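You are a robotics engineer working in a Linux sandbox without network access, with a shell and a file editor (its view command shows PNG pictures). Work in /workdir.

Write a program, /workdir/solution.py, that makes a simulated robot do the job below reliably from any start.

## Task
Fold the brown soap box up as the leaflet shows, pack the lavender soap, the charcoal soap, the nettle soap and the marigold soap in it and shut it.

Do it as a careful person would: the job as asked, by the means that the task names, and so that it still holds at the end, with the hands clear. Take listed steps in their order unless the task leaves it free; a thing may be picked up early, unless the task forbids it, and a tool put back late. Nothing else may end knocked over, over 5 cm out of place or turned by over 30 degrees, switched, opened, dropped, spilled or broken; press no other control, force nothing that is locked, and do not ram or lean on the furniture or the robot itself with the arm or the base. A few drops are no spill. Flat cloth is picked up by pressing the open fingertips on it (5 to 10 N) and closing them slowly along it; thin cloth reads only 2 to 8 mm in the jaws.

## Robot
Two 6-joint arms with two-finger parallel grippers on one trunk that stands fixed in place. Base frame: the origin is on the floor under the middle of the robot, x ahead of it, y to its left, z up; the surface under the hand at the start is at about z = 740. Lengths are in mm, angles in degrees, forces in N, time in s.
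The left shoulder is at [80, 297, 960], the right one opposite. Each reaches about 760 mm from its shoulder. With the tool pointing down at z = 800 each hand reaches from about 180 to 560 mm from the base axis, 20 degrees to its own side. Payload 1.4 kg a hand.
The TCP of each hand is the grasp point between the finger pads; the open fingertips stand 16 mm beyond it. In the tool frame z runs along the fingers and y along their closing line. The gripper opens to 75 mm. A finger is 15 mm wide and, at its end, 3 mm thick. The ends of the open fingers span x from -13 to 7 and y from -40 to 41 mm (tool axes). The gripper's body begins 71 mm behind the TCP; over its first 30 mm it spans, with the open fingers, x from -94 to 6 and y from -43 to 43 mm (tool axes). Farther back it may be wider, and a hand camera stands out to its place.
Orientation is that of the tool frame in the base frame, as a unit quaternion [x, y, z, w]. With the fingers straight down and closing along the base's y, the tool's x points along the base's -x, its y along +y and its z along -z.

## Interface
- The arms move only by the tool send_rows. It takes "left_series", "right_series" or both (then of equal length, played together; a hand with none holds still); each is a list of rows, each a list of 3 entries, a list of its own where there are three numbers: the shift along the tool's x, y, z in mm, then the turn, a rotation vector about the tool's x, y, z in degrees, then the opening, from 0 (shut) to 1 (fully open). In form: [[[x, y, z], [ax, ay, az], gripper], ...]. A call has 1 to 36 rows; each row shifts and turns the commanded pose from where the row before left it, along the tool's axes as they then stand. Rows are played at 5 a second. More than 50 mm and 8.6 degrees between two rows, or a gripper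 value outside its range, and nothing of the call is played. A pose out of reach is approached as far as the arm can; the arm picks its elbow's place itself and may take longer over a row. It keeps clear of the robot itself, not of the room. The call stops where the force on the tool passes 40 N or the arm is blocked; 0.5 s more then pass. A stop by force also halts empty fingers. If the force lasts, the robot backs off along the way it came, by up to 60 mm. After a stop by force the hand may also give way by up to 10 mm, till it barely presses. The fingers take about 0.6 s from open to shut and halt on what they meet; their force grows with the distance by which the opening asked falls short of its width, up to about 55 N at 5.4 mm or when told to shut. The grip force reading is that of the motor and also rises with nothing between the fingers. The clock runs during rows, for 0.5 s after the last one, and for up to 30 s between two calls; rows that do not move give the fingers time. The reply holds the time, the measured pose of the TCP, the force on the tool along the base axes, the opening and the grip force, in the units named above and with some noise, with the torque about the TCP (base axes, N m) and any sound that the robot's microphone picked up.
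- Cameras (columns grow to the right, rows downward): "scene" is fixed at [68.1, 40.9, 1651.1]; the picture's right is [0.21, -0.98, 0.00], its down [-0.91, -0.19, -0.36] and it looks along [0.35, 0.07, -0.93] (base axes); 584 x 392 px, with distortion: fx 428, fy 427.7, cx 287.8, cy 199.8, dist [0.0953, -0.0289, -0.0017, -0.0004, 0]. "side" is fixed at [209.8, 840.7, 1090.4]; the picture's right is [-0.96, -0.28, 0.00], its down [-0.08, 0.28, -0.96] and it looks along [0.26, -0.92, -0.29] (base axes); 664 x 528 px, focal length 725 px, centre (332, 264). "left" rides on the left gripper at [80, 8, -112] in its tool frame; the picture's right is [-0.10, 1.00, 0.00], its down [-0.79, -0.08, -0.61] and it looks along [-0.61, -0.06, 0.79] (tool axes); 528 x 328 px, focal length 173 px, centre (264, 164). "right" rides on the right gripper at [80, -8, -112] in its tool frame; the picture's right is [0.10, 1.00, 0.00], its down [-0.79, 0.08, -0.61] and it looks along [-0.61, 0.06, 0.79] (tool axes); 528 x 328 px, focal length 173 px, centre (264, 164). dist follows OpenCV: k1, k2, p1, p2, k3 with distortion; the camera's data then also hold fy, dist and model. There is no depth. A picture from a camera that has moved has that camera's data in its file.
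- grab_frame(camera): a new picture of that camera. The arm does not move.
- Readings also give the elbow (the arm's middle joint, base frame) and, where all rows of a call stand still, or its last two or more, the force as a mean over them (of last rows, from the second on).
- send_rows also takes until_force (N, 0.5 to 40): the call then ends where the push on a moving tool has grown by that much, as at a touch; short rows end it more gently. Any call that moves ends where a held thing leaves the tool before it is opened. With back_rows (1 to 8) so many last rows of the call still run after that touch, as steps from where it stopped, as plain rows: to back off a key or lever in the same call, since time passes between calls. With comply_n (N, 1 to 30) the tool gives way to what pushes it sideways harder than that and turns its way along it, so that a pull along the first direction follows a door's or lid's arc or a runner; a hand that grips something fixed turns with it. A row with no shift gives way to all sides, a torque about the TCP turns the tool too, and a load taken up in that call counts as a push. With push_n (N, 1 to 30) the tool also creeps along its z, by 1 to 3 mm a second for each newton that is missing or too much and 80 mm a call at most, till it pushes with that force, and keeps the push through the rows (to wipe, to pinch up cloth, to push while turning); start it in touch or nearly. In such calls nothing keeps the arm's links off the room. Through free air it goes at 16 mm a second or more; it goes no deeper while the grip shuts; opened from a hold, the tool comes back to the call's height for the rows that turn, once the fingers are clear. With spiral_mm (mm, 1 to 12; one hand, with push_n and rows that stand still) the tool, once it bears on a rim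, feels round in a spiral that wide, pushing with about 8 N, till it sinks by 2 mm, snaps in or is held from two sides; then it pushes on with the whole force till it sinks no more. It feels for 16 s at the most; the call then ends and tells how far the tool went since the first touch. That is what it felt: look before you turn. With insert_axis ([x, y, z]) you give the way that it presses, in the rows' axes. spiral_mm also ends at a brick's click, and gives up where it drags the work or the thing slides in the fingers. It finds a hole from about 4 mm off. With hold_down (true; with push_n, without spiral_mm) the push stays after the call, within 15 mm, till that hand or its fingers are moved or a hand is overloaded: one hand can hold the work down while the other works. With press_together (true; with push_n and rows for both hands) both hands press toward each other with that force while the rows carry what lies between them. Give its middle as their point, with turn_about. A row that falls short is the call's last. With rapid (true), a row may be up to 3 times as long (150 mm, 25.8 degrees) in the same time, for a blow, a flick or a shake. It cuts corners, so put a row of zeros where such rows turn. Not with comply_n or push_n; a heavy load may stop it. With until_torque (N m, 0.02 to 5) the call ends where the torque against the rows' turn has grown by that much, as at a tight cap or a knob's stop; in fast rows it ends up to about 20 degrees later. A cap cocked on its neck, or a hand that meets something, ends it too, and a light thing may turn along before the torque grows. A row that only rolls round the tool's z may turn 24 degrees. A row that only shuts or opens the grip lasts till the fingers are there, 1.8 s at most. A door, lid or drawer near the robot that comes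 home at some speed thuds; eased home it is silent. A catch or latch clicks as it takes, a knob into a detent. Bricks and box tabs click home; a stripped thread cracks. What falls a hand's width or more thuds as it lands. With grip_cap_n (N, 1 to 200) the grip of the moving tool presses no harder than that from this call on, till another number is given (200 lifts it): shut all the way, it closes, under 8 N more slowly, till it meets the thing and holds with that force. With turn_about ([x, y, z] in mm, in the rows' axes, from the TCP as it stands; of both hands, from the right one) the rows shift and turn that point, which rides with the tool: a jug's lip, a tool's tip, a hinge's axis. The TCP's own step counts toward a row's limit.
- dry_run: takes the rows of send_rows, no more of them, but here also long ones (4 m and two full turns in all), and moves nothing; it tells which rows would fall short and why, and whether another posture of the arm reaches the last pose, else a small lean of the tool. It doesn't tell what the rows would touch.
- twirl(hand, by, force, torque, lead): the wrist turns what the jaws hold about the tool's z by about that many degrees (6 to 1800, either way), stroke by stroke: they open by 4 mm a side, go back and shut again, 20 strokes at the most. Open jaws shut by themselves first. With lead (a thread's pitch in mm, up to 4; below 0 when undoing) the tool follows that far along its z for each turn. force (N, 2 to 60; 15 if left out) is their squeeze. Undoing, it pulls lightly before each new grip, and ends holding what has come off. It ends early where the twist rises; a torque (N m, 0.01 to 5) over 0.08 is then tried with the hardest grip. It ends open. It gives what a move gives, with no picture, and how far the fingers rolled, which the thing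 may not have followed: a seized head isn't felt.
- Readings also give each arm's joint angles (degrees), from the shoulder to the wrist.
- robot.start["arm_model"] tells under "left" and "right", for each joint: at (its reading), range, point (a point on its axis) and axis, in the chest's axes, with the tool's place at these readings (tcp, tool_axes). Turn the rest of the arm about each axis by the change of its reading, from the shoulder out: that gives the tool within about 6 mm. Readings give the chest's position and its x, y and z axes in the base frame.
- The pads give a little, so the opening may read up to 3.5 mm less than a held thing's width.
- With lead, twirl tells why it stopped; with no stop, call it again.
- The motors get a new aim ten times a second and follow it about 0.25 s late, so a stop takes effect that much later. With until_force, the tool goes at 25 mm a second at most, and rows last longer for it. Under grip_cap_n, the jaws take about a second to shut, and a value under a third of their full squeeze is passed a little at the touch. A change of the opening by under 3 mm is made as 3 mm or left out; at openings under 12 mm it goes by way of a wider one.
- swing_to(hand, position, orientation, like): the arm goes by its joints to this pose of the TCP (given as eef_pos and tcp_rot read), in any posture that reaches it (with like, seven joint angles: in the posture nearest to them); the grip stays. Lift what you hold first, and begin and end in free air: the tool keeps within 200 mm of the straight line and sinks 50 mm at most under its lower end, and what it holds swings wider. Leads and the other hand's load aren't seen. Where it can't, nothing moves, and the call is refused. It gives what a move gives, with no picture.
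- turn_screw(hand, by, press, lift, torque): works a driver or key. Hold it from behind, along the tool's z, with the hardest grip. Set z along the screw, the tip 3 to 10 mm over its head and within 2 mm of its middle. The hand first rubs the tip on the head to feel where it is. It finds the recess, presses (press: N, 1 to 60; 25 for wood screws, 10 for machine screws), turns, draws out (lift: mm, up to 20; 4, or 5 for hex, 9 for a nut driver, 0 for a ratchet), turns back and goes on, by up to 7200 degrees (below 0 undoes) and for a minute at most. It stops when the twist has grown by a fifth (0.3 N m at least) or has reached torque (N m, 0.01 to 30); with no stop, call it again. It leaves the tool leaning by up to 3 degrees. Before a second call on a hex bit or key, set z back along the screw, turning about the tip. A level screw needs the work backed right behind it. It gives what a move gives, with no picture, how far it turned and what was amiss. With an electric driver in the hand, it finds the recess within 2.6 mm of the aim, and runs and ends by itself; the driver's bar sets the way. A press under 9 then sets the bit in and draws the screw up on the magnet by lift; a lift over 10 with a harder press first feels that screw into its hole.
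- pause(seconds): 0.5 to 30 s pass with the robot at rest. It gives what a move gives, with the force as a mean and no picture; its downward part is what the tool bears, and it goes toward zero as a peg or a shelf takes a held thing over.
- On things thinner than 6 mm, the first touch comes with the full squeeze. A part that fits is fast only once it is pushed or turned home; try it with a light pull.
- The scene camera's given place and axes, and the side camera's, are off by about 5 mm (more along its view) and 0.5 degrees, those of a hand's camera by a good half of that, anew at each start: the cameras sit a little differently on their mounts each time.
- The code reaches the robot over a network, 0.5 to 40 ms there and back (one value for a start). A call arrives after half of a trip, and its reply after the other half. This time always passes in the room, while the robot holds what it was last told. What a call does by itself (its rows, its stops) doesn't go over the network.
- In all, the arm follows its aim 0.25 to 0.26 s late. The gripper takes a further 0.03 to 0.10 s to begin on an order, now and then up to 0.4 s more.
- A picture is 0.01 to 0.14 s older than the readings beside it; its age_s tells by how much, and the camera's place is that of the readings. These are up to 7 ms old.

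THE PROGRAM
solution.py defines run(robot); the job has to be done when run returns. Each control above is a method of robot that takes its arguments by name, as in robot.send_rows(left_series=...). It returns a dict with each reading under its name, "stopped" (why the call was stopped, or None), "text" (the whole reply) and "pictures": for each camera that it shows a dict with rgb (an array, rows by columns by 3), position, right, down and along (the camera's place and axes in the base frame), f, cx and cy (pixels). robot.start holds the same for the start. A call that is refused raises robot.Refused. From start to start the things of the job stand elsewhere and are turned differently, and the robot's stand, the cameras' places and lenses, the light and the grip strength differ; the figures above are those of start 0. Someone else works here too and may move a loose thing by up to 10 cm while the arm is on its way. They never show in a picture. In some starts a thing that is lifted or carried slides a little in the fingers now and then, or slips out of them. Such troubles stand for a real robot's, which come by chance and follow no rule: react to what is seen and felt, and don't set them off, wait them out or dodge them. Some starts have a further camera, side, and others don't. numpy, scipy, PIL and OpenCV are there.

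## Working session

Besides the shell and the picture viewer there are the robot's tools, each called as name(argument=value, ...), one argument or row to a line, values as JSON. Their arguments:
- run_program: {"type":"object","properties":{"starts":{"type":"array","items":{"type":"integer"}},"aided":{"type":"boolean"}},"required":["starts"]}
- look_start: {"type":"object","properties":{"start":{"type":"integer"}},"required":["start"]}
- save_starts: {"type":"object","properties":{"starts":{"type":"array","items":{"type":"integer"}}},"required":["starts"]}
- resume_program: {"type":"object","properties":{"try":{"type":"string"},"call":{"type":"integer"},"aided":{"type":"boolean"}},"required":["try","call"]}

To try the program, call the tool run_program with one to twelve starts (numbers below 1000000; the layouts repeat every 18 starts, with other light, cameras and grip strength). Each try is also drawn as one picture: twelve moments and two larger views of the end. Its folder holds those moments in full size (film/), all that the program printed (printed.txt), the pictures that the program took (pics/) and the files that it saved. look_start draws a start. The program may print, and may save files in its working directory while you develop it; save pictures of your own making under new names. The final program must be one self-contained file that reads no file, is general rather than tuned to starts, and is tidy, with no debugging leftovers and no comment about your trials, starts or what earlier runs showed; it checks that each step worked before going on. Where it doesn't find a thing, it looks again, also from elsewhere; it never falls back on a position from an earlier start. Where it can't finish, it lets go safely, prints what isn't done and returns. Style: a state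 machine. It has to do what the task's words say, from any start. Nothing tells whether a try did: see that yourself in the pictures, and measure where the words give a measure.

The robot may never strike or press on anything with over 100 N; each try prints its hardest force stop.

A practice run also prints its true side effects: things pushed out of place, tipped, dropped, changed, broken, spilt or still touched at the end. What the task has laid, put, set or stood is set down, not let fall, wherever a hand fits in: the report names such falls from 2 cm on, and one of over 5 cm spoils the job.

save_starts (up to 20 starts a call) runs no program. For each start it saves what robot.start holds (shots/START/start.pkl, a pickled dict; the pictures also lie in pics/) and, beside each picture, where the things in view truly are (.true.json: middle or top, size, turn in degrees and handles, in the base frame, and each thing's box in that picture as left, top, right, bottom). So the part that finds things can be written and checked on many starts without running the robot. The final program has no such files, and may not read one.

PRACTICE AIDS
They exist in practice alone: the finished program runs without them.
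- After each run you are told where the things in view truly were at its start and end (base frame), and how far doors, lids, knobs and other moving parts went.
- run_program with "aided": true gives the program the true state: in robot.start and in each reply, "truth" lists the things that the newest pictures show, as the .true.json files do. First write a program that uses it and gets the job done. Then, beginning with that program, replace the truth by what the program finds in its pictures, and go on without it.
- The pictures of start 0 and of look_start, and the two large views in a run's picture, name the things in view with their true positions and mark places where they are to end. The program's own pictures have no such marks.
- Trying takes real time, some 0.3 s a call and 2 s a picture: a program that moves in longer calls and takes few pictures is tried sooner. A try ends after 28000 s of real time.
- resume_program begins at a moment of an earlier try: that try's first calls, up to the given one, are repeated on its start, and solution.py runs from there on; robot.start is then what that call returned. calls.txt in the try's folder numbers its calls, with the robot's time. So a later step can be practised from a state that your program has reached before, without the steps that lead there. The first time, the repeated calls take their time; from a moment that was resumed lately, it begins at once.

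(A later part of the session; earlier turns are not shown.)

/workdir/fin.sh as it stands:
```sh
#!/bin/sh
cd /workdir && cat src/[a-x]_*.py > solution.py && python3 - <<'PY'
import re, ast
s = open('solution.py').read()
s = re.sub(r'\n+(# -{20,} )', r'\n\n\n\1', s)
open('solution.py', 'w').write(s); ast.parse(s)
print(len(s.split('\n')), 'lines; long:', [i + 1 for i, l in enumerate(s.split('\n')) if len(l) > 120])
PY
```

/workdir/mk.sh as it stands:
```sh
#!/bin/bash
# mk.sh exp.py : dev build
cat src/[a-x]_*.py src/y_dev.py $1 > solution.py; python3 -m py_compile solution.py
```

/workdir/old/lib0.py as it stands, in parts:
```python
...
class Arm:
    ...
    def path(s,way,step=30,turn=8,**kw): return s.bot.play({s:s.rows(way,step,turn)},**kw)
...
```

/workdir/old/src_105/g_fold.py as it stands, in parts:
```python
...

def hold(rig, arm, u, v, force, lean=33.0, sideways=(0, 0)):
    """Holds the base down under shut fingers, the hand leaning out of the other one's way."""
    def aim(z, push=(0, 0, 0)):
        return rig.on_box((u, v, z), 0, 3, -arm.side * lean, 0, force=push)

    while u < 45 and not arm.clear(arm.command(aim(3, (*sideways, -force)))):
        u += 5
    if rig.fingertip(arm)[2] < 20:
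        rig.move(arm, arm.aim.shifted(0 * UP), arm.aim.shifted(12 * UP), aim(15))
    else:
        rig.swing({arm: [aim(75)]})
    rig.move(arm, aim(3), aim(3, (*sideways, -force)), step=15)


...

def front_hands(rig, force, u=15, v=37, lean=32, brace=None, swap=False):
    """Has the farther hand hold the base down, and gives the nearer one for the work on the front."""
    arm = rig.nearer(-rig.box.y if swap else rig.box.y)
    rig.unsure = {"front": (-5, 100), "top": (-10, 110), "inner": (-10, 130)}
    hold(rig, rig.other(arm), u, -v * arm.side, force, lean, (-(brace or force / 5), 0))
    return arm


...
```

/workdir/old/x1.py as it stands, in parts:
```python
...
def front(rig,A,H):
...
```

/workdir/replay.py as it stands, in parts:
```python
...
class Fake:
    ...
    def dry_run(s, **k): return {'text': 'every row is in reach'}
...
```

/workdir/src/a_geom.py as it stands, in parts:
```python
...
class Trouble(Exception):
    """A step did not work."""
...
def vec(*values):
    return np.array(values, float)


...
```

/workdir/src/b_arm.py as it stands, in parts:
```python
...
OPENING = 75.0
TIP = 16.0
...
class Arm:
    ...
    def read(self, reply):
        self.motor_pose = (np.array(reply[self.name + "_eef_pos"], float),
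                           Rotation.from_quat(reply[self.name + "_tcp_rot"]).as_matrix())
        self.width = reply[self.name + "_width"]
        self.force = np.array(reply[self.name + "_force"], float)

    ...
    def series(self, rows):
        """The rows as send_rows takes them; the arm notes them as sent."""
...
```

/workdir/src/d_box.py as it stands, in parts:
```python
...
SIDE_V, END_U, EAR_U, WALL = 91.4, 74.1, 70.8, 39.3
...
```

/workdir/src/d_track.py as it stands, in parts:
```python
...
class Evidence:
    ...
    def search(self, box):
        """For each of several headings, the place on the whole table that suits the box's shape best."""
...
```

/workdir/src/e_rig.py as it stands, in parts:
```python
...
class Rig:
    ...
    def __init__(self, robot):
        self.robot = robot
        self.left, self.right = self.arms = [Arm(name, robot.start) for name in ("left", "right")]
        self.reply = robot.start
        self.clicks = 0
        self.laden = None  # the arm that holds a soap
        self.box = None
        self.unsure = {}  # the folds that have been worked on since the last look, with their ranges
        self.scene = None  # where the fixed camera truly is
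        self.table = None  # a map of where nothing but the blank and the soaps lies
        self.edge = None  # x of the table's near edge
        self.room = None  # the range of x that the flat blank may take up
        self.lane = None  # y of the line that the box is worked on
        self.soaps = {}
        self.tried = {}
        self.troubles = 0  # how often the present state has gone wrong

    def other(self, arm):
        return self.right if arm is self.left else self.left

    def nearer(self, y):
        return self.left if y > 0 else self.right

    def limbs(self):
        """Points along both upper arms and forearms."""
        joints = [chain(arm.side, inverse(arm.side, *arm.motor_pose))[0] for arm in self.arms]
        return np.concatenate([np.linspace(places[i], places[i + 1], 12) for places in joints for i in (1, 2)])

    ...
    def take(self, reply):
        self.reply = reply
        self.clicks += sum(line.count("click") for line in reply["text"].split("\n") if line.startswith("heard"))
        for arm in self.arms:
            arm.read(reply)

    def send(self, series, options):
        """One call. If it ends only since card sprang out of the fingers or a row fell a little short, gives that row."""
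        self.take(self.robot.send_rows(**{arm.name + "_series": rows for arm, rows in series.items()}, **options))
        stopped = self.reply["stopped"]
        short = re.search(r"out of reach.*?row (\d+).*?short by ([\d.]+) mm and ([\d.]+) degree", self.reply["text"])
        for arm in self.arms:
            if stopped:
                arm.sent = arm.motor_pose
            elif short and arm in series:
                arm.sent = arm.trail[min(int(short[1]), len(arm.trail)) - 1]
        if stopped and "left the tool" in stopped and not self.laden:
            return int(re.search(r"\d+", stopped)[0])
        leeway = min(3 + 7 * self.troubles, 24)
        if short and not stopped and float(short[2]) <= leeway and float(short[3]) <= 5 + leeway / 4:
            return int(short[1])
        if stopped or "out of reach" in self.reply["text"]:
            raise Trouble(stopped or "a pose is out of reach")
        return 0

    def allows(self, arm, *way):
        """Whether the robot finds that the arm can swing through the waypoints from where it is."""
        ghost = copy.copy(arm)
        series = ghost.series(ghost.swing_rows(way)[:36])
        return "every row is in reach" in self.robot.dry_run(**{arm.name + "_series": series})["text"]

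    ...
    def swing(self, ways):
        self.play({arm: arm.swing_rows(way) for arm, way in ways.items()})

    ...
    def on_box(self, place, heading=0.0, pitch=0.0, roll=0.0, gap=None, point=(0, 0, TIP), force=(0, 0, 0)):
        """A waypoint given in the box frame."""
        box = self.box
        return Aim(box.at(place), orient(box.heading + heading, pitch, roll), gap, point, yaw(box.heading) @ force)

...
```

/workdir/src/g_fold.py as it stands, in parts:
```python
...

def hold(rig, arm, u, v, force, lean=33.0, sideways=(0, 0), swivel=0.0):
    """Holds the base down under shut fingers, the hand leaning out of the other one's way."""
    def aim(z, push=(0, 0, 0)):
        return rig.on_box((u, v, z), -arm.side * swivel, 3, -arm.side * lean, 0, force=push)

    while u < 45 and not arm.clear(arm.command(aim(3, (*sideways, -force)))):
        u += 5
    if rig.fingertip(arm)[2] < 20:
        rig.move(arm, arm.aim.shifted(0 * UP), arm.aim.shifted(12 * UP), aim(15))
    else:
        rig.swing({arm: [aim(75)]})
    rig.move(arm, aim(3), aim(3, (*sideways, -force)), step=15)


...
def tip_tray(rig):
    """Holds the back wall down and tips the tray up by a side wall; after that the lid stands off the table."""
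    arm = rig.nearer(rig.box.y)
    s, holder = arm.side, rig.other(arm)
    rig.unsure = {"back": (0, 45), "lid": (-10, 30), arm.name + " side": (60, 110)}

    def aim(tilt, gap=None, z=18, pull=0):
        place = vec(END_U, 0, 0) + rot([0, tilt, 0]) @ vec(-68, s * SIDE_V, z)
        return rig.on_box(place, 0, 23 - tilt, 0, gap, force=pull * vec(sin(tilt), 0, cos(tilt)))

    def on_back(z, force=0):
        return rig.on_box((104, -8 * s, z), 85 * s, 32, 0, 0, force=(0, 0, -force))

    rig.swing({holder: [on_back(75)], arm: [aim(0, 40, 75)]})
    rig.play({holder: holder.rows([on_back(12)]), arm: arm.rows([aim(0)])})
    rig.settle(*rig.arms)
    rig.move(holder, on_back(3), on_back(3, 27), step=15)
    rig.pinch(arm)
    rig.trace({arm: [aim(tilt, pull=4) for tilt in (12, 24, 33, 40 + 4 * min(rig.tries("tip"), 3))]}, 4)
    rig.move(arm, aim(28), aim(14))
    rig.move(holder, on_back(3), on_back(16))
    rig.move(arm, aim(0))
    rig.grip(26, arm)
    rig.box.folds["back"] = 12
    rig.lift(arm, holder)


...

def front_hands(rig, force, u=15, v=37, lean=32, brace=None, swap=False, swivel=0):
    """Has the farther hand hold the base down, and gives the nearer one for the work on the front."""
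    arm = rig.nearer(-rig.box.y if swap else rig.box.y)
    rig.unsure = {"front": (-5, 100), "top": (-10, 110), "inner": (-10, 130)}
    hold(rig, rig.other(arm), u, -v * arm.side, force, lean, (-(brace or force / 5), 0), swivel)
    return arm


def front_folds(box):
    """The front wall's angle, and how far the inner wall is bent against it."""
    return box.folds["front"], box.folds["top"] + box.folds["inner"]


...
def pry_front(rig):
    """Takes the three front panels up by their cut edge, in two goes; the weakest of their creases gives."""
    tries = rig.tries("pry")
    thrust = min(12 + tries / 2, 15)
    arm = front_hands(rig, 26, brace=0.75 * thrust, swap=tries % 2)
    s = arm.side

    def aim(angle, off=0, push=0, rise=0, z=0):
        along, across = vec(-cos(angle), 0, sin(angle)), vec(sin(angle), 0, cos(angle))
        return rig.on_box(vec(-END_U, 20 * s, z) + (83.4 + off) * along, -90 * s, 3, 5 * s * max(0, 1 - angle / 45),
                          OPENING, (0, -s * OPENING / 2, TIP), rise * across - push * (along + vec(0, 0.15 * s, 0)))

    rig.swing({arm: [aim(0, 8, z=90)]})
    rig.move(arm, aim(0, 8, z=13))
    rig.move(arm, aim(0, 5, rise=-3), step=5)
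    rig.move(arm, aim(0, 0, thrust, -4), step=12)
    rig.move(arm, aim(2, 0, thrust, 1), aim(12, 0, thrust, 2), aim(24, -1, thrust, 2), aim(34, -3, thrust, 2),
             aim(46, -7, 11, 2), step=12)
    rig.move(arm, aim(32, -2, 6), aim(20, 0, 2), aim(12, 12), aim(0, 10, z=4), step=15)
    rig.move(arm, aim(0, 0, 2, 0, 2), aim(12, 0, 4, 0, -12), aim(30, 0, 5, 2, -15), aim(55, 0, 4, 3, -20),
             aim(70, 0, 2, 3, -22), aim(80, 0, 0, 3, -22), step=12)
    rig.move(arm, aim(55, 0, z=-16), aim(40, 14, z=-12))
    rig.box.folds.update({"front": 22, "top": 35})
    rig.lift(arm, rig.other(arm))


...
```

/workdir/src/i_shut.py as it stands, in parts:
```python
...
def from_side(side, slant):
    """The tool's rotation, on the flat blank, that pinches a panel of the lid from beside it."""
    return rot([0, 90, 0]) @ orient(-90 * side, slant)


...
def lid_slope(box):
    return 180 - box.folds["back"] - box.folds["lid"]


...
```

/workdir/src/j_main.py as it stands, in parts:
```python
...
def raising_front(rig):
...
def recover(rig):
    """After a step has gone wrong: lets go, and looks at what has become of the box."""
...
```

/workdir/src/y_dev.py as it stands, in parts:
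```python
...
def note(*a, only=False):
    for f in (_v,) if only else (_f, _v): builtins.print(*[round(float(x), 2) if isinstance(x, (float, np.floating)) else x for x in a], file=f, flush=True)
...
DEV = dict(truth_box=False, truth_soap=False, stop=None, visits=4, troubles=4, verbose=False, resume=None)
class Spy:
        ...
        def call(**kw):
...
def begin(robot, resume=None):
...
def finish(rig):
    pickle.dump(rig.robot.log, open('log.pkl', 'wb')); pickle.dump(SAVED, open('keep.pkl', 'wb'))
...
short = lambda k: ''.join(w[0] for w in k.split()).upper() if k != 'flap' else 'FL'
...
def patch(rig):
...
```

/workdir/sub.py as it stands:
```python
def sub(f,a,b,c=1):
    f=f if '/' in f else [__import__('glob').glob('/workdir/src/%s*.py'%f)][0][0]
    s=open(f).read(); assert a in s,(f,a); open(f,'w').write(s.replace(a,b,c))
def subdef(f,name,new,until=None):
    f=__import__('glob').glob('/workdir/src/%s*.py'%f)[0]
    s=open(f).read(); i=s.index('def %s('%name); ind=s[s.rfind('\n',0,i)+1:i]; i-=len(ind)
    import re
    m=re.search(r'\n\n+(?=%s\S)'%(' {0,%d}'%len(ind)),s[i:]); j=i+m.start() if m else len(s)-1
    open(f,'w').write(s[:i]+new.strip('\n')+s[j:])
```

```bash
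cd /workdir; cat src/i_shut.py; cat runs/107_start128/out.txt | cut -c1-300; cat runs/109_start131/out.txt | cut -c1-300
```

```text
# ---------------------------------------------------------------- shutting the lid

FLAP_LENGTH = BLANK[:, 0].max() - FLAP_U
LID_LOOSE = {"back": (20, 95), "lid": (0, 100), "flap": (-20, 110), "left wing": (20, 110), "right wing": (20, 110)}


def from_side(side, slant):
    """The tool's rotation, on the flat blank, that pinches a panel of the lid from beside it."""
    return rot([0, 90, 0]) @ orient(-90 * side, slant)


def scoop(rig, arm, rise, radius, v, behind=-2, slant=60):
    """The open fingers astride the lid's side edge, the lid standing at rise degrees."""
    R = yaw(rig.box.heading) @ rot([0, np.interp(rise, (60, 88), (14, 0)), 0]) @ orient(-90 * arm.side, slant)
    return Aim(rig.box.at((END_U + radius * cos(rise) - behind, arm.side * v, radius * sin(rise))), R, OPENING)


def fold_flap(rig):
    """One hand holds the front wall; the other stands the lid up and turns the tuck flap over."""
    arm = rig.nearer(rig.box.y)
    s, holder, R = arm.side, rig.other(arm), from_side(arm.side, 60)
    rig.unsure = {"back": (10, 95), "lid": (-10, 70), "flap": (-10, 110)}

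    def on_wall(z, gap=None, force=0):
        return rig.on_box((3.4 - END_U, -60 * s, z), 90 * s, 20, 0, gap, force=(0, 0, -force))

    def aim(back, lid, flap, gap=None, out=0):
        return rig.on_panel("flap", {"back": back, "lid": lid, "flap": flap},
                            vec(FLAP_U + 11, 42 * s, CARD / 2) - out * R[:, 2], R, gap)

    rig.swing({holder: [on_wall(80, 30)]})
    rig.move(holder, on_wall(24))
    rig.settle(holder)
    rig.pinch(holder)
    rig.move(holder, on_wall(24, 0, 10))
    rise = lid_rise(rig.box) + 4
    rig.swing({arm: [scoop(rig, arm, rise, 110, 170).shifted(50 * UP, OPENING)]})
    rig.move(arm, *[scoop(rig, arm, *way) for way in ((rise, 110, 160), (rise, 110, 101), (65, 115, 98, 15),
                                                     (88, 135, 90, 32), (88, 185, 70, 32), (88, 188, 42, 32))])
    rig.settle(arm)
    rig.move(arm, aim(80, 8, 0, 8).trimmed(arm.aim.trim), step=8)
    rig.pinch(arm)
    for way in ((65, 10, 35), (50, 10, 75), (38, 8, 110), (32, 8, 124)):
        rig.move(arm, aim(*way))
    rig.move(arm, aim(36, 7, 90), aim(40, 6, 62), turn=4)
    rig.grip(24, arm)
    rig.move(arm, aim(40, 6, 62, 24, 110))
    rig.move(holder, on_wall(24))
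    rig.grip(30, holder)
    rig.box.folds.update({"back": 40, "lid": 4, "flap": 60})
    rig.lift(arm, holder)


def fold_wing(rig, arm):
    """One hand bears on a soap; the other pinches a wing, creases the lid by it if need be, and turns it in."""
    s, holder, name, R = arm.side, rig.other(arm), arm.name + " wing", from_side(arm.side, 68)
    rise, lid = lid_rise(rig.box) + 4, rig.box.folds["lid"] + 2
    rig.unsure = {"back": (10, 95), "lid": (-10, 70), "flap": (20, 100), name: (-10, 110)}

    def on_soap(z, force=0):
        return rig.on_box((-24, -48 * s, z), 30 * s, 26, 31 * s, 0, force=(0, 0, -force))

    def aim(back, lid, wing=0, gap=None, out=0, force=0):
        return rig.on_panel(name, {"back": back, "lid": lid, name: wing}, vec(182, 93 * s, CARD / 2) - out * R[:, 2], R,
                            gap, force * vec(sin(back), 0, -cos(back)))

    rig.swing({holder: [on_soap(90)], arm: [scoop(rig, arm, rise, 108, 170).shifted(40 * UP, OPENING)]})
    rig.move(holder, on_soap(29), on_soap(27, 20), step=15)
    rig.move(arm, *[scoop(rig, arm, *way) for way in ((rise, 108, 160), (rise, 108, 101), (70, 108, 96, 30, 68))])
    rig.settle(arm)
    rig.move(arm, aim(74 - lid, lid, 0, 8).trimmed(arm.aim.trim), step=8)
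    rig.settle(arm)
    rig.pinch(arm)
    if lid < 22:
        for back, lid, force in ((70, 22, 3), (58, 38, 4), (50, 50, 4), (46, 57, 3), (47, 30, 0)):
            rig.move(arm, aim(back, lid, force=force))
    for angles in ((20, 40, 60), (80, 100, 114), (95, 75, 55)):
        rig.move(arm, *[aim(74 - lid, lid, wing) for wing in angles])
    rig.move(arm, aim(42, lid, 55))
    rig.grip(20, arm)
    rig.move(arm, aim(42, lid, 55, 20, 60))
    rig.box.folds.update({"back": 42, "lid": lid, name: 55})
    rig.lift(holder)
    rig.park()


def lower_lid(rig):
    """The backs of both hands' fingers lay the wings in and carry the lid down by them, to between the side walls."""
    folds = dict(rig.box.folds)
    back, lid, low = folds["back"], folds["lid"], 76 + 3 * min(rig.tries("lower"), 1)
    rig.unsure = LID_LOOSE

    def aim(arm, back, lid, wing=None, squeeze=0, off=0, lead=0):
        s, name = arm.side, arm.name + " wing"
        place = rig.on_panel(name, {"back": back, "lid": lid, name: wing or folds[name]}, vec(222, 104 * s, -3 - off),
                             np.eye(3)).place
        force = -lead * sin(back + lid), -s * squeeze, lead * cos(back + lid)
        pitch, roll = (np.interp(back + lid, (70, 130), ends) for ends in ((24, 0), (20, 14)))
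        return rig.on_box(rig.box.local(place), 0, pitch, -roll * s, 0, (0, 0, TIP - 6), force)

    rig.swing({arm: [aim(arm, back, lid, off=22).shifted(vec(0, 30 * arm.side, 20), 0)] for arm in rig.arms})
    rig.together(lambda arm: [aim(arm, back, lid, off=13)], 15)
    rig.settle(*rig.arms)
    ways = [(back + 2, lid + 1, 75, 2, 1), (back + 4, lid + 2, 92, 4.5), (55, max(30, lid), 94, 5.5),
            (68, 40, 94, 6.5, 0, 0.5), (80, 50, 94, 7.5, 0, 0.7), (85, 60, 93, 8, 0, 1), (86, low - 6, 93, 8, 0, 1),
            (86, low, 93, 8, 0, 1)]
    rig.trace({arm: [aim(arm, *way) for way in ways] for arm in rig.arms}, 3)
    rig.together(lambda arm: [aim(arm, 86, low, 90, 3, 0, 0.5), aim(arm, 86, low, 90, off=4)], 8)
    rig.together(lambda arm: [aim(arm, 86, low, 90, off=25)], 12)
    rig.box.folds.update({"back": 86, "lid": 70, "left wing": 87, "right wing": 87})
    rig.lift(*rig.arms)


def lid_slope(box):
    return 180 - box.folds["back"] - box.folds["lid"]


def on_flap(box, radius=FLAP_LENGTH):
    """u and z of the tuck flap, so far from its crease."""
    turn, shift = box.frames()["flap"]
    return box.local(turn @ vec(FLAP_U + radius, 0, CARD / 2) + shift)[::2]


def at_flap(rig, arm, u, z, lean, push=0, up=0):
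    """The shut fingertips at the front of the box, leaning so as to reach in under the lid."""
    for less in range(0, 31, 3):
        aim = rig.on_box((u, 22 * arm.side, z), -90 * arm.side, 24, (lean - less) * arm.side, 0, force=(push, 0, up))
        if arm.clear(arm.command(aim)):
            break
    return aim


def lift_lid(rig):
    """Raises a lid that has come down too far with its flap outside, by a fingertip under the flap's edge."""
    arm = rig.nearer(rig.box.y)
    (edge, height), top = on_flap(rig.box), 61 + 3 * min(rig.tries("lift"), 2)
    rig.unsure = LID_LOOSE
    rig.swing({arm: [at_flap(rig, arm, edge - 13, height + 55, 12)]})
    rig.move(arm, at_flap(rig, arm, edge - 13, height - 14, 12), step=15)
    rig.settle(arm)
    ways = (-82, height - 14, 32, 1.5), (-80, max(48, height - 10), 32, 1.5, 2), (-78, top, 32, 1, 1)
    rig.move(arm, *[at_flap(rig, arm, *way) for way in ways], step=8)
    rig.move(arm, at_flap(rig, arm, -100, top, 12), step=15)
    rig.box.folds["lid"] = 70
    rig.lift(arm)


def on_lid(rig, arm, radius, slope, force=0, pull=0, up=0):
    """The shut fingertips on the lid, so far from its hinge."""
    place = END_U + 8 - radius * cos(slope), 22 * arm.side, 44.5 + radius * sin(slope) + up
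    return rig.on_box(place, 0, 6, -28 * arm.side, 0, force=(-pull, 0, -force))


def enter_box(rig, arm, holder):
    """While the holder bears on the lid's hinge, a fingertip turns the flap in and goes down behind the front wall."""
    slope, crease = lid_slope(rig.box), on_flap(rig.box, 0)
    first = rig.box.folds["flap"] - slope
    last = max(first + 15, np.degrees(np.arccos(np.clip((crease[0] + 54) / FLAP_LENGTH, 0, 0.5))))

    def at_edge(share, push=0, off=0):
        droop = first + share * (last - first)
        (u, z), lean = crease - FLAP_LENGTH * vec(cos(droop), sin(droop)), np.interp(droop, (35, 75), (5, 25))
        return at_flap(rig, arm, u - (25 - lean) / 5 - off, max(z - 10, 55), lean, push, push / 5)

    rig.swing({holder: [on_lid(rig, holder, 27, slope, up=55)]})
    rig.move(holder, on_lid(rig, holder, 27, slope, up=8))
    rig.swing({arm: [at_edge(0, off=12).shifted(50 * UP, 0)]})
    rig.move(arm, at_edge(0, off=12), step=15)
    rig.settle(arm, holder, within=1.5)
    for share in (0, 0.3, 0.55, 0.8, 1, 1):
        rig.play({holder: holder.rows([on_lid(rig, holder, 27, slope, 4 + 5 * share, 2 + 3 * share)], 6),
                  arm: arm.rows([at_edge(share, 1 + 3.5 * share).trimmed(arm.corrected(3))], 10)})
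    for u in (-54, -47):
        rig.trace({arm: [at_flap(rig, arm, u, 54, 25, 4)]}, 3, 8)
        for z in (45, 39, 35):
            rig.move(arm, at_flap(rig, arm, u, z, 25, 4, -2), step=6)
            if rig.fingertip(arm)[2] > z + 7.5:
                break
        if rig.fingertip(arm)[2] < 42:
            return True
    return False


def tuck_flap(rig):
    """Presses the lid down so that its flap slides into the box along a finger of the other hand."""
    arm = rig.nearer(rig.box.y)
    holder, slope = rig.other(arm), lid_slope(rig.box)
    rig.unsure = LID_LOOSE

    def slope_now():
        u, _, z = rig.fingertip(holder)
        return bearing(END_U + 8 - u, z - 44.5)

    tucked = enter_box(rig, arm, holder)
    if tucked:
        rig.move(arm, at_flap(rig, arm, -58, 35, 25, 1.5, -1.5))
        rig.move(holder, holder.aim.shifted(0 * UP), holder.aim.shifted(14 * UP), on_lid(rig, holder, 80, slope, up=12))
        for force in (3, 6, 9, 12, 15):
            rig.move(holder, on_lid(rig, holder, 80, 9, force), step=6)
            if slope_now() < 9:
                break
        tucked = slope_now() < 12.5
        rig.move(holder, on_lid(rig, holder, 80, slope_now(), 6 * tucked))
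        rig.move(arm, at_flap(rig, arm, -59, 38, 25), step=15)
    rig.move(arm, at_flap(rig, arm, -68, 55, 25), at_flap(rig, arm, -90, 72, 15), step=12)
    if tucked:
        rig.move(holder, on_lid(rig, holder, 80, 0.5, 4), step=6)
        rig.box.folds.update({"back": 89, "lid": 90, "flap": 90})
    rig.lift(arm, holder)


def is_covered(rig):
    """Whether only card is to be seen from above where the soaps lie."""
    view = rig.overview()
    top = rig.box.at([(u, v, 42) for u in range(-50, 61, 5) for v in range(-75, 76, 5)])
    return (sample(view.cardness(), view.project(top)) > 0).mean() > 0.7


def press_lid(rig):
    """Presses the lid's front down level with the walls."""
    arm = rig.nearer(rig.box.y)
    rig.unsure = {"lid": (60, 100)}

    def aim(z, force=0):
        return rig.on_box((-45, 0, z), -45 * arm.side, 10, 0, 0, force=(0, 0, -force))

    rig.swing({arm: [aim(110)]})
    rig.move(arm, aim(70))
    rig.settle(arm)
    for force in (0, 2, 4, 6, 9):
        rig.move(arm, aim(44, force), step=8)
        if rig.fingertip(arm)[2] < 45:
            break
    rig.lift(arm)
resume ('105_start128', 246) 4.35
 > tip_tray 246
   T 320,-73,-0 L=6 LS=87 LFE=-37 LBE=-37 RS=81 RFE=-16 RBE=-17  ERR LBE+126 RBE+102
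 > shift_box 281 308.0
   T 310,-71,-0   ERR LBE+126 RBE+102
 > tip_tray 294
   ! 298 ["right hand out of reach, : row 2 (row 2: the arm would meet the robot's body; short by 19.0 mm and 0.0 degrees)"]
  l 298 104,8,12  tip 104,6,13 rot 0,0,0 F -4,2,2 w0.0 
  r 298 6,-91,18  tip 4,-90,38 rot 0,0,0 F 0,-1,1 w39.8 
## TROUBLE 301 easing_back a pose is out of reach
   T 310,-71,-0   ERR LBE+124 RBE+102
GAVE UP easing_back
resume ('105_start131', 340) 6.57
 > roll_front 340
   T 442,-11,5 F=51 T=29 B=32 LS=88 LFE=85 LBE=94 RS=78 RFE=82 RBE=94  
 > roll_front 412
   ! 454 ['heard: click, click']
   T 445,-17,7 F=89 T=85 I=94 LFE=90 RS=90 RFE=90  
GAVE UP rolling_front
```

```bash
cd /workdir; python3 - <<'EOF'
import sys; sys.path.insert(0,'.')
from sub import *
import re
# send/play back to "any shortfall is trouble"
s=open('src/e_rig.py').read()
i=s.index("    def send(self"); j=s.index("    def allows(")
s=s[:i]+'''    def send(self, series, options):
        """One call. If it ends only because card sprang out of the fingers, it gives the row where that was."""
        self.take(self.robot.send_rows(**{arm.name + "_series": rows for arm, rows in series.items()}, **options))
        stopped = self.reply["stopped"]
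        if stopped and "left the tool" in stopped and not self.laden:
            for arm in self.arms:
                arm.sent = arm.motor_pose
            return int(re.search(r"\\d+", stopped)[0])
        if stopped or "out of reach" in self.reply["text"]:
            raise Trouble(stopped or "a pose is out of reach")
        return 0

'''+s[j:]
open('/tmp/e_new.py','w').write(s)
EOF
sed -n 44,84p old/src_105/e_rig.py; grep -n "trail" src/*.py; grep -n "nearer" src/*.py
```

```text
            arm.read(reply)

    def send(self, series, options):
        """One call. If it ends only since card sprang out of the fingers or the wrist lagged, it gives that row."""
        self.take(self.robot.send_rows(**{arm.name + "_series": rows for arm, rows in series.items()}, **options))
        stopped, short = self.reply["stopped"], re.search(r"out of reach.*?row (\d+)", self.reply["text"])
        for arm in self.arms:
            if stopped:
                arm.sent = arm.motor_pose
            elif short and arm in series:
                arm.sent = arm.trail[min(int(short[1]), len(arm.trail)) - 1]
        if stopped and "left the tool" in stopped and not self.laden:
            return int(re.search(r"\d+", stopped)[0])
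        if short and not stopped and re.search(r"short by [0-2] mm and [0-6] degree", self.reply["text"]):
            return int(short[1])
        if stopped or short:
            raise Trouble(stopped or "a pose is out of reach")
        return 0

    def allows(self, arm, *way):
        """Whether the robot finds that the arm can swing through the waypoints from where it is."""
        ghost = copy.copy(arm)
        series = ghost.series(ghost.swing_rows(way)[:36])
        return "every row is in reach" in self.robot.dry_run(**{arm.name + "_series": series})["text"]

    def play(self, plans, again=3, **options):
        """Plays rows for one arm or both; it is trouble if they do not all run."""
        count = max(len(rows) for rows in plans.values())
        plans = {arm: rows + rows[-1:] * (count - len(rows)) for arm, rows in plans.items()}
        for first in range(0, count, 36):
            row = self.send({arm: arm.series(rows[first:first + 36]) for arm, rows in plans.items()}, options)
            if row and not again:
                raise Trouble("the move keeps being cut short")
            if row:
                left = {arm: plans[arm][first + row - 1:] if arm in plans else arm.rows([arm.aim]) for arm in self.arms}
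                return self.play({arm: rows[:1] * 2 + rows for arm, rows in left.items()}, again - 1, **options)

    def move(self, arm, *way, step=20.0, turn=8.0, **options):
        self.play({arm: arm.rows(way, step, turn)}, **options)

    def together(self, way, step=20.0):
src/b_arm.py:53:        self.trail = []  # the commanded poses of the last call
src/b_arm.py:152:        series, self.trail = [], []
src/b_arm.py:161:            self.trail.append(self.sent)
src/e_rig.py:56:                arm.sent = arm.trail[min(int(short[1]), len(arm.trail)) - 1]
src/e_rig.py:107:            arm.gap, arm.trail = gap, [arm.sent]
src/e_rig.py:28:    def nearer(self, y):
src/f_setup.py:165:    arm = rig.nearer(box.y + rig.lane)
src/g_fold.py:151:    arm = rig.nearer(rig.box.y)
src/g_fold.py:178:    arm = rig.nearer(rig.box.y)
src/g_fold.py:202:    """Has the farther hand hold the base down, and gives the nearer one for the work on the front."""
src/g_fold.py:203:    arm = rig.nearer(-rig.box.y if swap else rig.box.y)
src/g_fold.py:384:    arm = rig.nearer(rig.box.y)
src/h_soap.py:107:    arm, free = rig.nearer(soap.y), vacant(rig, soap)
src/i_shut.py:22:    arm = rig.nearer(rig.box.y)
src/i_shut.py:137:    arm = rig.nearer(rig.box.y)
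src/i_shut.py:188:    arm = rig.nearer(rig.box.y)
src/i_shut.py:223:    arm = rig.nearer(rig.box.y)
```

```bash
cd /workdir; cp old/src_105/e_rig.py src/e_rig.py; python3 - <<'EOF'
import sys; sys.path.insert(0,'.')
from sub import *
sub('e_', '''        """One call. If it ends only since card sprang out of the fingers or the wrist lagged, it gives that row."""''',
 '''        """One call. If it ends only because card sprang out of the fingers, it gives the row where that was."""''')
sub('e_', '''        if short and not stopped and re.search(r"short by [0-2] mm and [0-6] degree", self.reply["text"]):
            return int(short[1])
        if stopped or short:
''', '''        if stopped or "out of reach" in self.reply["text"]:
''')
sub('e_', '''        self.tried = {}
''', '''        self.tried = {}
        self.troubles = 0  # how often the present state has gone wrong
''')
sub('e_', '''    def limbs(self):''', '''    def hands(self, swap=False):
        """The hand that works on the box and the one that holds it; they change over when a state keeps failing."""
        arm = self.nearer(self.box.y)
        return (arm, self.other(arm))[::1 if swap == (self.troubles % 4 > 1) else -1]

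    def limbs(self):''')
sub('g_', "def hold(rig, arm, u, v, force, lean=33.0, sideways=(0, 0), swivel=0.0):", "def hold(rig, arm, u, v, force, lean=33.0, sideways=(0, 0)):")
sub('g_', "-arm.side * swivel, 3,", "0, 3,")
sub('g_', '''    arm = rig.nearer(rig.box.y)
    s, holder = arm.side, rig.other(arm)
    rig.unsure = {"back": (0, 45)''', '''    arm, holder = rig.hands()
    s = arm.side
    rig.unsure = {"back": (0, 45)''')
sub('g_', "return rig.on_box(place, 0, 23 - tilt, 0, gap,", "return rig.on_box(place, 0, pitch - tilt, 0, gap,")
sub('g_', '''    rig.swing({holder: [on_back(75)], arm: [aim(0, 40, 75)]})''', '''    for pitch in (23, 16, 9):
        if rig.allows(arm, aim(0, 40, 75), aim(0, z=12)):
            break
    rig.swing({holder: [on_back(75)], arm: [aim(0, 40, 75)]})''')
sub('g_', '''    arm = rig.nearer(rig.box.y)
    s, holder = arm.side, rig.other(arm)
    rig.unsure = {"back": (5, 70)''', '''    arm, holder = rig.hands()
    s = arm.side
    rig.unsure = {"back": (5, 70)''')
sub('g_', '''def front_hands(rig, force, u=15, v=37, lean=32, brace=None, swap=False, swivel=0):
    """Has the farther hand hold the base down, and gives the nearer one for the work on the front."""
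    arm = rig.nearer(-rig.box.y if swap else rig.box.y)
''', '''def front_hands(rig, force, u=15, v=37, lean=32, brace=None, swap=False):
    """Has one hand hold the base down, and gives the other one for the work on the front."""
    arm, holder = rig.hands(swap)
''')
sub('g_', "hold(rig, rig.other(arm), u, -v * arm.side, force, lean, (-(brace or force / 5), 0), swivel)", "hold(rig, holder, u, -v * arm.side, force, lean, (-(brace or force / 5), 0))")
sub('g_', '''    arm = front_hands(rig, 26, brace=0.75 * thrust, swap=tries % 2)
    s = arm.side
''', '''    arm = front_hands(rig, 26, 15, 40, 35, 0.75 * thrust, tries % 2 == 1)
    s, pitch = arm.side, 4 + min(rig.troubles, 4)
''')
sub('g_', '''        return rig.on_box(vec(-END_U, 20 * s, z) + (83.4 + off) * along, -90 * s, 3, 5 * s * max(0, 1 - angle / 45),
                          OPENING, (0, -s * OPENING / 2, TIP), rise * across - push * (along + vec(0, 0.15 * s, 0)))''',
'''        return rig.on_box(vec(-END_U, 23 * s, z) + (83.4 + off) * along, -90 * s, pitch, 5 * s * max(0, 1 - angle / 45),
                          OPENING, (0, -s * OPENING / 2, TIP), rise * across - push * (along + vec(0, 0.17 * s, 0)))''')
sub('g_', "aim(34, -3, thrust, 2),", "aim(34, -3, 12, 2),")
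sub('i_', '''    arm = rig.nearer(rig.box.y)
    s, holder, R = arm.side, rig.other(arm), from_side(arm.side, 60)''', '''    arm, holder = rig.hands()
    s, R = arm.side, from_side(arm.side, 60)''')
sub('i_', '''    arm = rig.nearer(rig.box.y)
    (edge, height), top''', '''    arm = rig.hands()[0]
    (edge, height), top''')
sub('i_', '''    arm = rig.nearer(rig.box.y)
    holder, slope = rig.other(arm), lid_slope(rig.box)''', '''    (arm, holder), slope = rig.hands(), lid_slope(rig.box)''')
sub('i_', '''    arm = rig.nearer(rig.box.y)
    rig.unsure = {"lid": (60, 100)}''', '''    arm = rig.hands()[0]
    rig.unsure = {"lid": (60, 100)}''')
sub('g_', '''    arm = rig.nearer(rig.box.y)

    def aim(v, z, force=0):''', '''    arm = rig.hands()[0]

    def aim(v, z, force=0):''')
sub('f_', "    arm = rig.nearer(box.y + rig.lane)\n", "    arm = rig.nearer((box.y + rig.lane) * (-1 if rig.troubles % 4 == 3 else 1))\n")
EOF
cat > e.py <<'EOF'
CAMS = lambda arm, n: ('scene',)
def run(robot):
    rig, state = begin(robot, [('105_start123',303)]); patch(rig)
    DEV.update(verbose=dict.fromkeys(('pry_front',), CAMS))
    try:
        rig.tried['pry'] = -1
        for _ in range(2):
            try: raising_front(rig)
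            except Trouble as t: note('TROUBLE', t); recover(rig)
            if sum(front_folds(rig.box)) > 50: break
    finally: finish(rig)
EOF
./mk.sh e.py; grep -n "nearer" src/*.py
```

```text
src/e_rig.py:28:    def nearer(self, y):
src/e_rig.py:33:        arm = self.nearer(self.box.y)
src/f_setup.py:165:    arm = rig.nearer((box.y + rig.lane) * (-1 if rig.troubles % 4 == 3 else 1))
src/h_soap.py:107:    arm, free = rig.nearer(soap.y), vacant(rig, soap)
```

resume_program(
  try="105_start123",
  call=303,
  aided=true,
)

```text
start 123: the program ran to its end; ended at 533 s after 52 calls; force stops 0; side effects: none; picture: runs/113_start123/film.png
truly, at the start (base frame, mm): brown soap box middle [414.0, -55.0, 741.0], turned -92.0 degrees; lavender soap middle [320.0, 169.0, 752.0], turned -5.0 degrees; brown soap box inside top [415.0, -55.0, 743.0], turned -92.0 degrees; charcoal soap middle [465.0, 249.0, 752.0], turned -178.0 degrees; nettle soap middle [301.0, -337.0, 752.0], turned 161.0 degrees; marigold soap middle [539.0, -235.0, 752.0], turned -103.0 degrees; brown soap box left front ear middle [323.0, 59.0, 741.0], turned to 0.0 degrees (shut 90.0, open 0.0); brown soap box right side middle [410.0, -166.0, 741.0], turned to 0.0 degrees (shut 90.0, open 0.0); brown soap box right front ear middle [315.0, -163.0, 741.0], turned to 0.0 degrees (shut 90.0, open 0.0); brown soap box left side middle [418.0, 56.0, 741.0], turned to 0.0 degrees (shut 90.0, open 0.0); brown soap box right back ear middle [503.0, -169.0, 741.0], turned to 0.0 degrees (shut 90.0, open 0.0); brown soap box wall top middle [297.0, -51.0, 741.0], turned to 0.0 degrees (shut 90.0, open 0.0); brown soap box front wall middle [320.0, -52.0, 741.0],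 turned to -0.0 degrees (shut 90.0, open 0.0); brown soap box inner wall middle [275.0, -50.0, 741.0], turned to 0.0 degrees (shut 90.0, open 0.0); brown soap box left back ear middle [510.0, 53.0, 741.0], turned to 0.0 degrees (shut 90.0, open 0.0); brown soap box back wall middle [507.0, -58.0, 741.0], turned to -0.0 degrees (shut 90.0, open 0.0)
truly, at the end (base frame, mm): brown soap box middle [397.0, -18.0, 741.0], turned -89.0 degrees; lavender soap middle [320.0, 169.0, 752.0], turned -5.0 degrees; brown soap box inside top [398.0, -18.0, 743.0], turned -89.0 degrees; charcoal soap middle [465.0, 249.0, 752.0], turned -178.0 degrees; nettle soap middle [301.0, -337.0, 752.0], turned 161.0 degrees; marigold soap middle [539.0, -235.0, 752.0], turned -103.0 degrees; gift crate middle [408.0, 400.0, 756.0], turned -90.0 degrees; brown soap box right front ear middle [324.0, -90.0, 764.0], turned to 82.0 degrees (shut 90.0, open 0.0); brown soap box right side middle [398.0, -112.0, 761.0], turned to 81.4 degrees (shut 90.0, open 0.0); brown soap box left side middle [395.0, 76.0, 761.0], turned to 82.9 degrees (shut 90.0, open 0.0); brown soap box left front ear middle [322.0, 51.0, 764.0], turned to 83.0 degrees (shut 90.0, open 0.0); brown soap box inner wall middle [291.0, -20.0, 794.0], turned to -0.2 degrees (shut 90.0, open 0.0); brown soap box right back ear middle [468.0, -89.0, 764.0], turned to 92.5 degrees (shut 90.0, open 0.0); brown soap box wall top middle [294.0, -20.0, 772.0], turned to 40.7 degrees (shut 90.0, open 0.0); brown soap box front wall middle [308.0, -19.0, 755.0], turned to 43.0 degrees (shut 90.0, open 0.0); brown soap box left back ear middle [467.0, 55.0, 763.0], turned to 87.5 degrees (shut 90.0, open 0.0)
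truly, parts that move: brown soap box left front ear turns from 90 (shut) to 0 (open) degrees: 0 at the start, 0 to 87.4 on the way, 83 at the end; brown soap box right side turns from 90 (shut) to 0 (open) degrees: 0 at the start, 0 to 85.6 on the way, 81.4 at the end; brown soap box right front ear turns from 90 (shut) to 0 (open) degrees: 0 at the start, 0 to 87.1 on the way, 82 at the end; brown soap box left side turns from 90 (shut) to 0 (open) degrees: 0 at the start, 0 to 86.4 on the way, 82.9 at the end; brown soap box right back ear turns from 90 (shut) to 0 (open) degrees: 0 at the start, 0 to 92.6 on the way, 92.5 at the end; brown soap box wall top turns from 90 (shut) to 0 (open) degrees: 0 at the start, 0 to 78.9 on the way, 40.7 at the end; brown soap box front wall turns from 90 (shut) to 0 (open) degrees: -0 at the start, -0 to 78.8 on the way, 43 at the end; brown soap box inner wall turns from 90 (shut) to 0 (open) degrees: 0 at the start, -0.4 to 14.1 on the way, -0.2 at the end
```

```bash
cd /workdir; cat runs/113_start123/verb.txt | cut -c1-200 | head -60
```

```text
resume ('105_start123', 303) 9.44
 > pry_front 303
  l 305 15,40,75  tip 13,43,73 rot 0,0,0 F -4,2,1 w0.0 [BW=32 LBE=94 LFE=83 LS=86 L=-1 RBE=93 RFE=82 RS=86 box=393,-15,741/-1/0]
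  l 307 15,40,3 -9,0,-26 tip 9,41,1 rot 1,1,0 F 3,1,18 w0.0 [LBE=90 box=393,-16,741/-1/0]
  r 309 -166,-23,90  tip -164,-24,93 rot 0,0,0 F 0,0,0 w74.9 [box=392,-16,741/-1/0]
  r 311 -166,-23,13  tip -165,-23,17 rot 0,0,0 F 0,1,2 w74.9 []
  r 313 -162,-23,0 0,0,-3 tip -166,-25,4 rot 0,0,0 F -4,-3,6 w74.9 []
  r 315 -158,-23,0 12,2,-4 tip -152,-27,5 rot -1,-1,0 F -12,-4,5 w74.9 [FW=1 IW=0 LBE=89 WT=0 box=394,-16,741/0/0]
  r 317 -127,-23,55 9,2,-7 tip -129,-30,51 rot -1,1,0 F -8,-1,3 w74.9 [FW=19 IW=14 WT=22 box=398,-16,741/1/0]
  r 319 -168,-23,4  tip -167,-21,6 rot 0,0,0 F 0,-1,2 w74.9 [FW=4 IW=1 WT=7]
  r 321 -89,-23,60 3,0,1 tip -90,-19,67 rot 1,0,0 F -9,-6,2 w74.9 [FW=62 IW=9 LFE=85 RFE=84 RS=84 WT=19]
  r 323 -149,-23,51  tip -149,-25,51 rot 0,1,0 F 2,3,0 w74.9 [FW=28 IW=1 LBE=88 LFE=83 RFE=82 WT=8]
  r 325 -148,-58,130  tip -147,-58,129 rot 0,0,0 F 0,2,-1 w74.9 [box=397,-17,741/1/0]
  l 326 14,75,130  tip 14,75,121 rot 0,0,0 F -5,0,-2 w0.0 []
   T 397,-15,1 F=28 T=8 B=32 LS=86 LFE=83 LBE=88 RS=84 RFE=82 RBE=93 RW=9  ERR LBE+16
 > knead_front 332
  l 333 3,33,75  tip 1,36,71 rot 0,0,0 F -6,4,1 w0.0 
  l 334 3,33,3 -5,0,-26 tip 0,35,2 rot 0,1,0 F 1,1,18 w0.0 
  r 335 -158,-28,86  tip -161,-29,88 rot 0,0,0 F 1,1,1 w74.9 
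  r 336 -158,-28,26  tip -157,-28,29 rot 0,0,0 F -1,-1,1 w74.9 
  r 337 -158,-28,26  tip -158,-28,27 rot 0,0,0 F -1,-1,1 w74.9 
  r 338 -86,-28,43  tip -91,-29,42 rot -1,1,0 F 3,2,-1 w14.4 
  l 340 3,33,3 3,0,-26 tip 3,36,1 rot 0,0,1 F 0,1,21 w0.0 
  r 341 -102,-28,34 -3,0,-4 tip -100,-29,38 rot -1,-1,-1 F -1,-1,5 w2.2 
  r 342 -108,-28,26 -3,0,-7 tip -109,-29,31 rot -1,0,-1 F 1,3,10 w2.2 
  r 343 -114,-28,11 0,0,-8 tip -113,-30,19 rot -2,-1,-2 F -5,-2,12 w2.2 
  l 344 3,33,3 -5,0,-26 tip -1,35,1 rot 0,2,0 F 3,0,16 w0.0 
  r 345 -106,-28,30 5,0,4 tip -96,-30,38 rot -2,-2,-2 F -4,0,0 w2.2 
  r 346 -85,-28,43 6,0,0 tip -81,-32,44 rot -2,-1,-1 F -9,-4,0 w2.2 
  r 347 -101,-28,35  tip -101,-30,36 rot -1,0,0 F 4,6,-1 w2.2 
  r 348 -104,-28,91  tip -105,-28,88 rot 0,1,0 F -1,-1,-2 w40.3 
  r 349 -105,-63,130  tip -104,-65,129 rot 0,0,0 F 1,1,0 w40.3 
  l 349 4,68,130  tip 3,67,121 rot 0,0,0 F 0,0,-3 w0.0 
   T 397,-16,1 F=43 T=41  ERR LBE+16
```

```bash
cd /workdir; cat > e.py <<'EOF'
CAMS = lambda arm, n: ('scene',)
DEV.update(troubles=2, resume=[('105_start131',340), ('105_start123',303)], verbose=dict.fromkeys(('roll_front',), CAMS), visits=2, stop='seating_front')
EOF
./mk.sh e.py
```

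```text
(no output)
```

resume_program(
  try="105_start131",
  call=340,
  aided=true,
)

```text
start 131: the program ran to its end; ended at 570 s after 64 calls; force stops 0; side effects: none; picture: runs/114_start131/film.png
truly, at the start (base frame, mm): brown soap box middle [433.0, -65.0, 741.0], turned -79.0 degrees; lavender soap middle [446.0, 182.0, 752.0], turned -111.0 degrees; brown soap box inside top [434.0, -65.0, 743.0], turned -79.0 degrees; charcoal soap middle [672.0, 162.0, 752.0], turned 88.0 degrees; nettle soap middle [460.0, -405.0, 752.0], turned 157.0 degrees; marigold soap middle [561.0, -290.0, 752.0], turned -128.0 degrees; gift crate middle [458.0, 350.0, 756.0], turned -90.0 degrees; pink face cloth middle [553.0, 663.0, 763.0], its own corners [[556.0, 736.0, 746.0], [499.0, 652.0, 745.0], [588.0, 532.0, 745.0], [625.0, 736.0, 746.0]], 33% lying open; brown soap box right front ear middle [361.0, -193.0, 741.0], turned to 0.0 degrees (shut 90.0, open 0.0)
truly, at the end (base frame, mm): brown soap box middle [441.0, -14.0, 741.0], turned -85.0 degrees; lavender soap middle [446.0, 182.0, 752.0], turned -111.0 degrees; brown soap box inside top [443.0, -14.0, 743.0], turned -85.0 degrees; charcoal soap middle [672.0, 162.0, 752.0], turned 88.0 degrees; nettle soap middle [460.0, -405.0, 752.0], turned 157.0 degrees; marigold soap middle [561.0, -290.0, 752.0], turned -128.0 degrees; gift crate middle [458.0, 350.0, 756.0], turned -90.0 degrees; brown soap box right front ear middle [376.0, -87.0, 761.0], turned to 89.5 degrees (shut 90.0, open 0.0); brown soap box right side middle [448.0, -106.0, 761.0], turned to 89.3 degrees (shut 90.0, open 0.0); brown soap box left side middle [434.0, 77.0, 761.0], turned to 89.8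 degrees (shut 90.0, open 0.0); brown soap box left front ear middle [365.0, 47.0, 761.0], turned to 89.5 degrees (shut 90.0, open 0.0); brown soap box wall top middle [370.0, -20.0, 781.0], turned to 85.5 degrees (shut 90.0, open 0.0); brown soap box front wall middle [367.0, -20.0, 761.0], turned to 89.2 degrees (shut 90.0, open 0.0); brown soap box inner wall middle [374.0, -20.0, 762.0], turned to 93.4 degrees (shut 90.0, open 0.0); brown soap box right back ear middle [516.0, -78.0, 761.0], turned to 93.6 degrees (shut 90.0, open 0.0); brown soap box left back ear middle [505.0, 60.0, 761.0], turned to 93.5 degrees (shut 90.0, open 0.0)
truly, parts that move: brown soap box right front ear turns from 90 (shut) to 0 (open) degrees: 0 at the start, 0 to 114 on the way, 89.5 at the end; brown soap box right side turns from 90 (shut) to 0 (open) degrees: 81.5 at the start, 80.8 to 92.1 on the way, 89.3 at the end; brown soap box left front ear turns from 90 (shut) to 0 (open) degrees: 82.1 at the start, 82.1 to 105.3 on the way, 89.5 at the end; brown soap box left side turns from 90 (shut) to 0 (open) degrees: 85 at the start, 83.7 to 90 on the way, 89.8 at the end; brown soap box inner wall turns from 90 (shut) to 0 (open) degrees: -0.2 at the start, -0.2 to 119.1 on the way, 93.4 at the end; brown soap box wall top turns from 90 (shut) to 0 (open) degrees: 51 at the start, 51 to 98.3 on the way, 85.5 at the end; brown soap box front wall turns from 90 (shut) to 0 (open) degrees: 34.7 at the start, 34.6 to 90.8 on the way, 89.2 at the end; brown soap box right back ear turns from 90 (shut) to 0 (open) degrees: 93.7 at the start, 93.6 to 93.7 on the way, 93.6 at the end
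```

```bash
cd /workdir; cat runs/114_start131/verb.txt | cut -c1-200 | head -80
```

```text
resume ('105_start131', 340) 6.57
 > roll_front 340
  l 342 15,37,75  tip 14,39,77 rot 1,0,0 F 0,-1,1 w0.0 [BW=32 FW=35 LBE=94 LFE=82 LS=85 RBE=94 RFE=82 RS=82 WT=51 box=438,-9,741/2/0]
  l 344 15,37,3 -3,0,-16 tip 11,38,1 rot 1,1,0 F 1,2,16 w0.0 []
  r 346 -125,-42,111  tip -129,-40,112 rot 1,0,0 F -3,-5,0 w44.0 [box=437,-9,741/2/0]
  r 348 -125,-42,56  tip -127,-39,58 rot 1,0,0 F 0,-1,3 w44.0 []
  r 350 -125,-42,56  tip -125,-43,55 rot 0,0,0 F -2,-1,0 w44.0 []
  r 352 -102,-42,62 2,0,0 tip -97,-42,62 rot 0,-1,0 F -4,-1,2 w44.0 [FW=46 IW=2 WT=60]
  r 354 -76,-42,68 3,0,0 tip -73,-42,70 rot 0,0,0 F -5,-3,-1 w44.0 [FW=60 LFE=84 LS=84 RFE=83 RS=81 WT=66]
  r 356 -56,-42,63 3,0,-2 tip -60,-42,61 rot 0,0,0 F -5,-2,1 w44.0 [FW=67 IW=4 LFE=85 RFE=84 WT=78]
  r 358 -44,-42,54 3,0,-3 tip -46,-42,53 rot 0,1,0 F -1,3,3 w44.0 [FW=80 IW=5 LFE=94 RFE=101 RS=82 WT=81]
  r 360 -40,-42,45 2,0,-5 tip -40,-42,46 rot 0,0,0 F -5,-3,5 w44.0 [FW=89 IW=7 LFE=105 LS=87 RFE=114 RS=86 WT=82]
  r 362 -38,-42,39 1,0,-9 tip -40,-42,39 rot 0,0,0 F 0,0,8 w44.0 [FW=90 IW=10 LFE=91 LS=89 RS=92 WT=89]
  r 364 -39,-42,35 1,0,-9 tip -40,-42,38 rot 0,-1,0 F -4,0,10 w41.2 []
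  r 366 -40,-42,34 1,0,-12 tip -40,-42,38 rot 0,-1,0 F -1,1,12 w41.2 [IW=11 RFE=113]
  r 368 -40,-42,34 1,0,-15 tip -41,-42,37 rot -1,-1,0 F 0,2,16 w41.2 [IW=12 WT=88]
  r 370 -40,-42,33 1,0,-18 tip -42,-43,36 rot -1,-1,0 F 0,2,18 w41.2 [IW=13 LFE=90]
  r 372 -34,-42,37 1,0,-3 tip -34,-42,41 rot 0,-1,0 F -1,0,4 w48.0 [FW=91 IW=8 RFE=103 RS=90]
  r 374 -37,-42,32 1,0,-15 tip -46,-44,15 rot 0,2,0 F 1,3,8 w44.2 [FW=89 IW=40 LS=90 RFE=92 RS=92 WT=98]
  r 376 -81,-42,26 0,0,-5 tip -78,-50,22 rot -3,-2,0 F -4,0,-1 w23.5 [FW=91 IW=88 LFE=93 RFE=93 RS=89 WT=76 box=440,-12,743/5/1]
  r 378 -74,-42,24 0,0,-2 tip -72,-50,18 rot -3,-1,0 F -2,-1,1 w14.2 [IW=111 LFE=90 RFE=90 WT=69 box=441,-12,742/5/0]
  r 380 -71,-42,23 0,0,-2 tip -70,-48,18 rot -1,-1,1 F 0,-1,-1 w8.8 [IW=119 WT=60 box=441,-12,741/5/0]
  r 383 -71,-42,20 3,0,-21 tip -69,-51,14 rot -2,-1,1 F -2,0,17 w9.2 [IW=105 WT=75 box=440,-12,741/5/0]
  l 385 -70,64,58  tip -72,64,55 rot 1,0,0 F 5,-2,-1 w0.0 [IW=104 WT=77 box=441,-12,741/5/0]
  l 387 -70,64,58  tip -70,63,58 rot 0,0,0 F 7,-3,-2 w0.0 []
  l 389 -70,64,44 0,0,-4 tip -72,67,44 rot 1,0,0 F -1,1,5 w0.0 [IW=103 WT=78]
   ! 390 ['heard: click, click']
  l 391 -70,64,42 1,0,-12 tip -72,68,42 rot 2,0,0 F -5,2,13 w0.0 [IW=101 WT=80]
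  l 393 -70,64,42 2,0,-18 tip -71,69,41 rot 2,0,1 F -5,3,18 w0.0 [IW=96 WT=85]
  r 395 -84,-42,80  tip -85,-42,77 rot 0,0,0 F 0,1,-2 w29.8 [IW=93 WT=86 box=440,-13,741/4/0]
  r 397 -86,-77,130  tip -87,-76,130 rot 0,0,0 F 1,1,0 w29.8 [FW=89 box=441,-14,741/5/0]
  l 398 -69,99,130  tip -72,98,126 rot 0,1,0 F -1,-1,-4 w0.0 []
   T 442,-14,5 F=89 T=86 I=93 B=32 LS=90 LFE=90 LBE=94 RS=89 RFE=90 RBE=94  
END 404 t 570.3 real 110.46 clicks 2
```

```bash
cd /workdir; ./fin.sh; cp -r src old/src_115
python3 -m pyflakes solution.py 2>&1 | head; grep -n "SWIVEL\|swivel\|leeway" solution.py
```

```text
2334 lines; long: []
python3.13: No module named pyflakes
```

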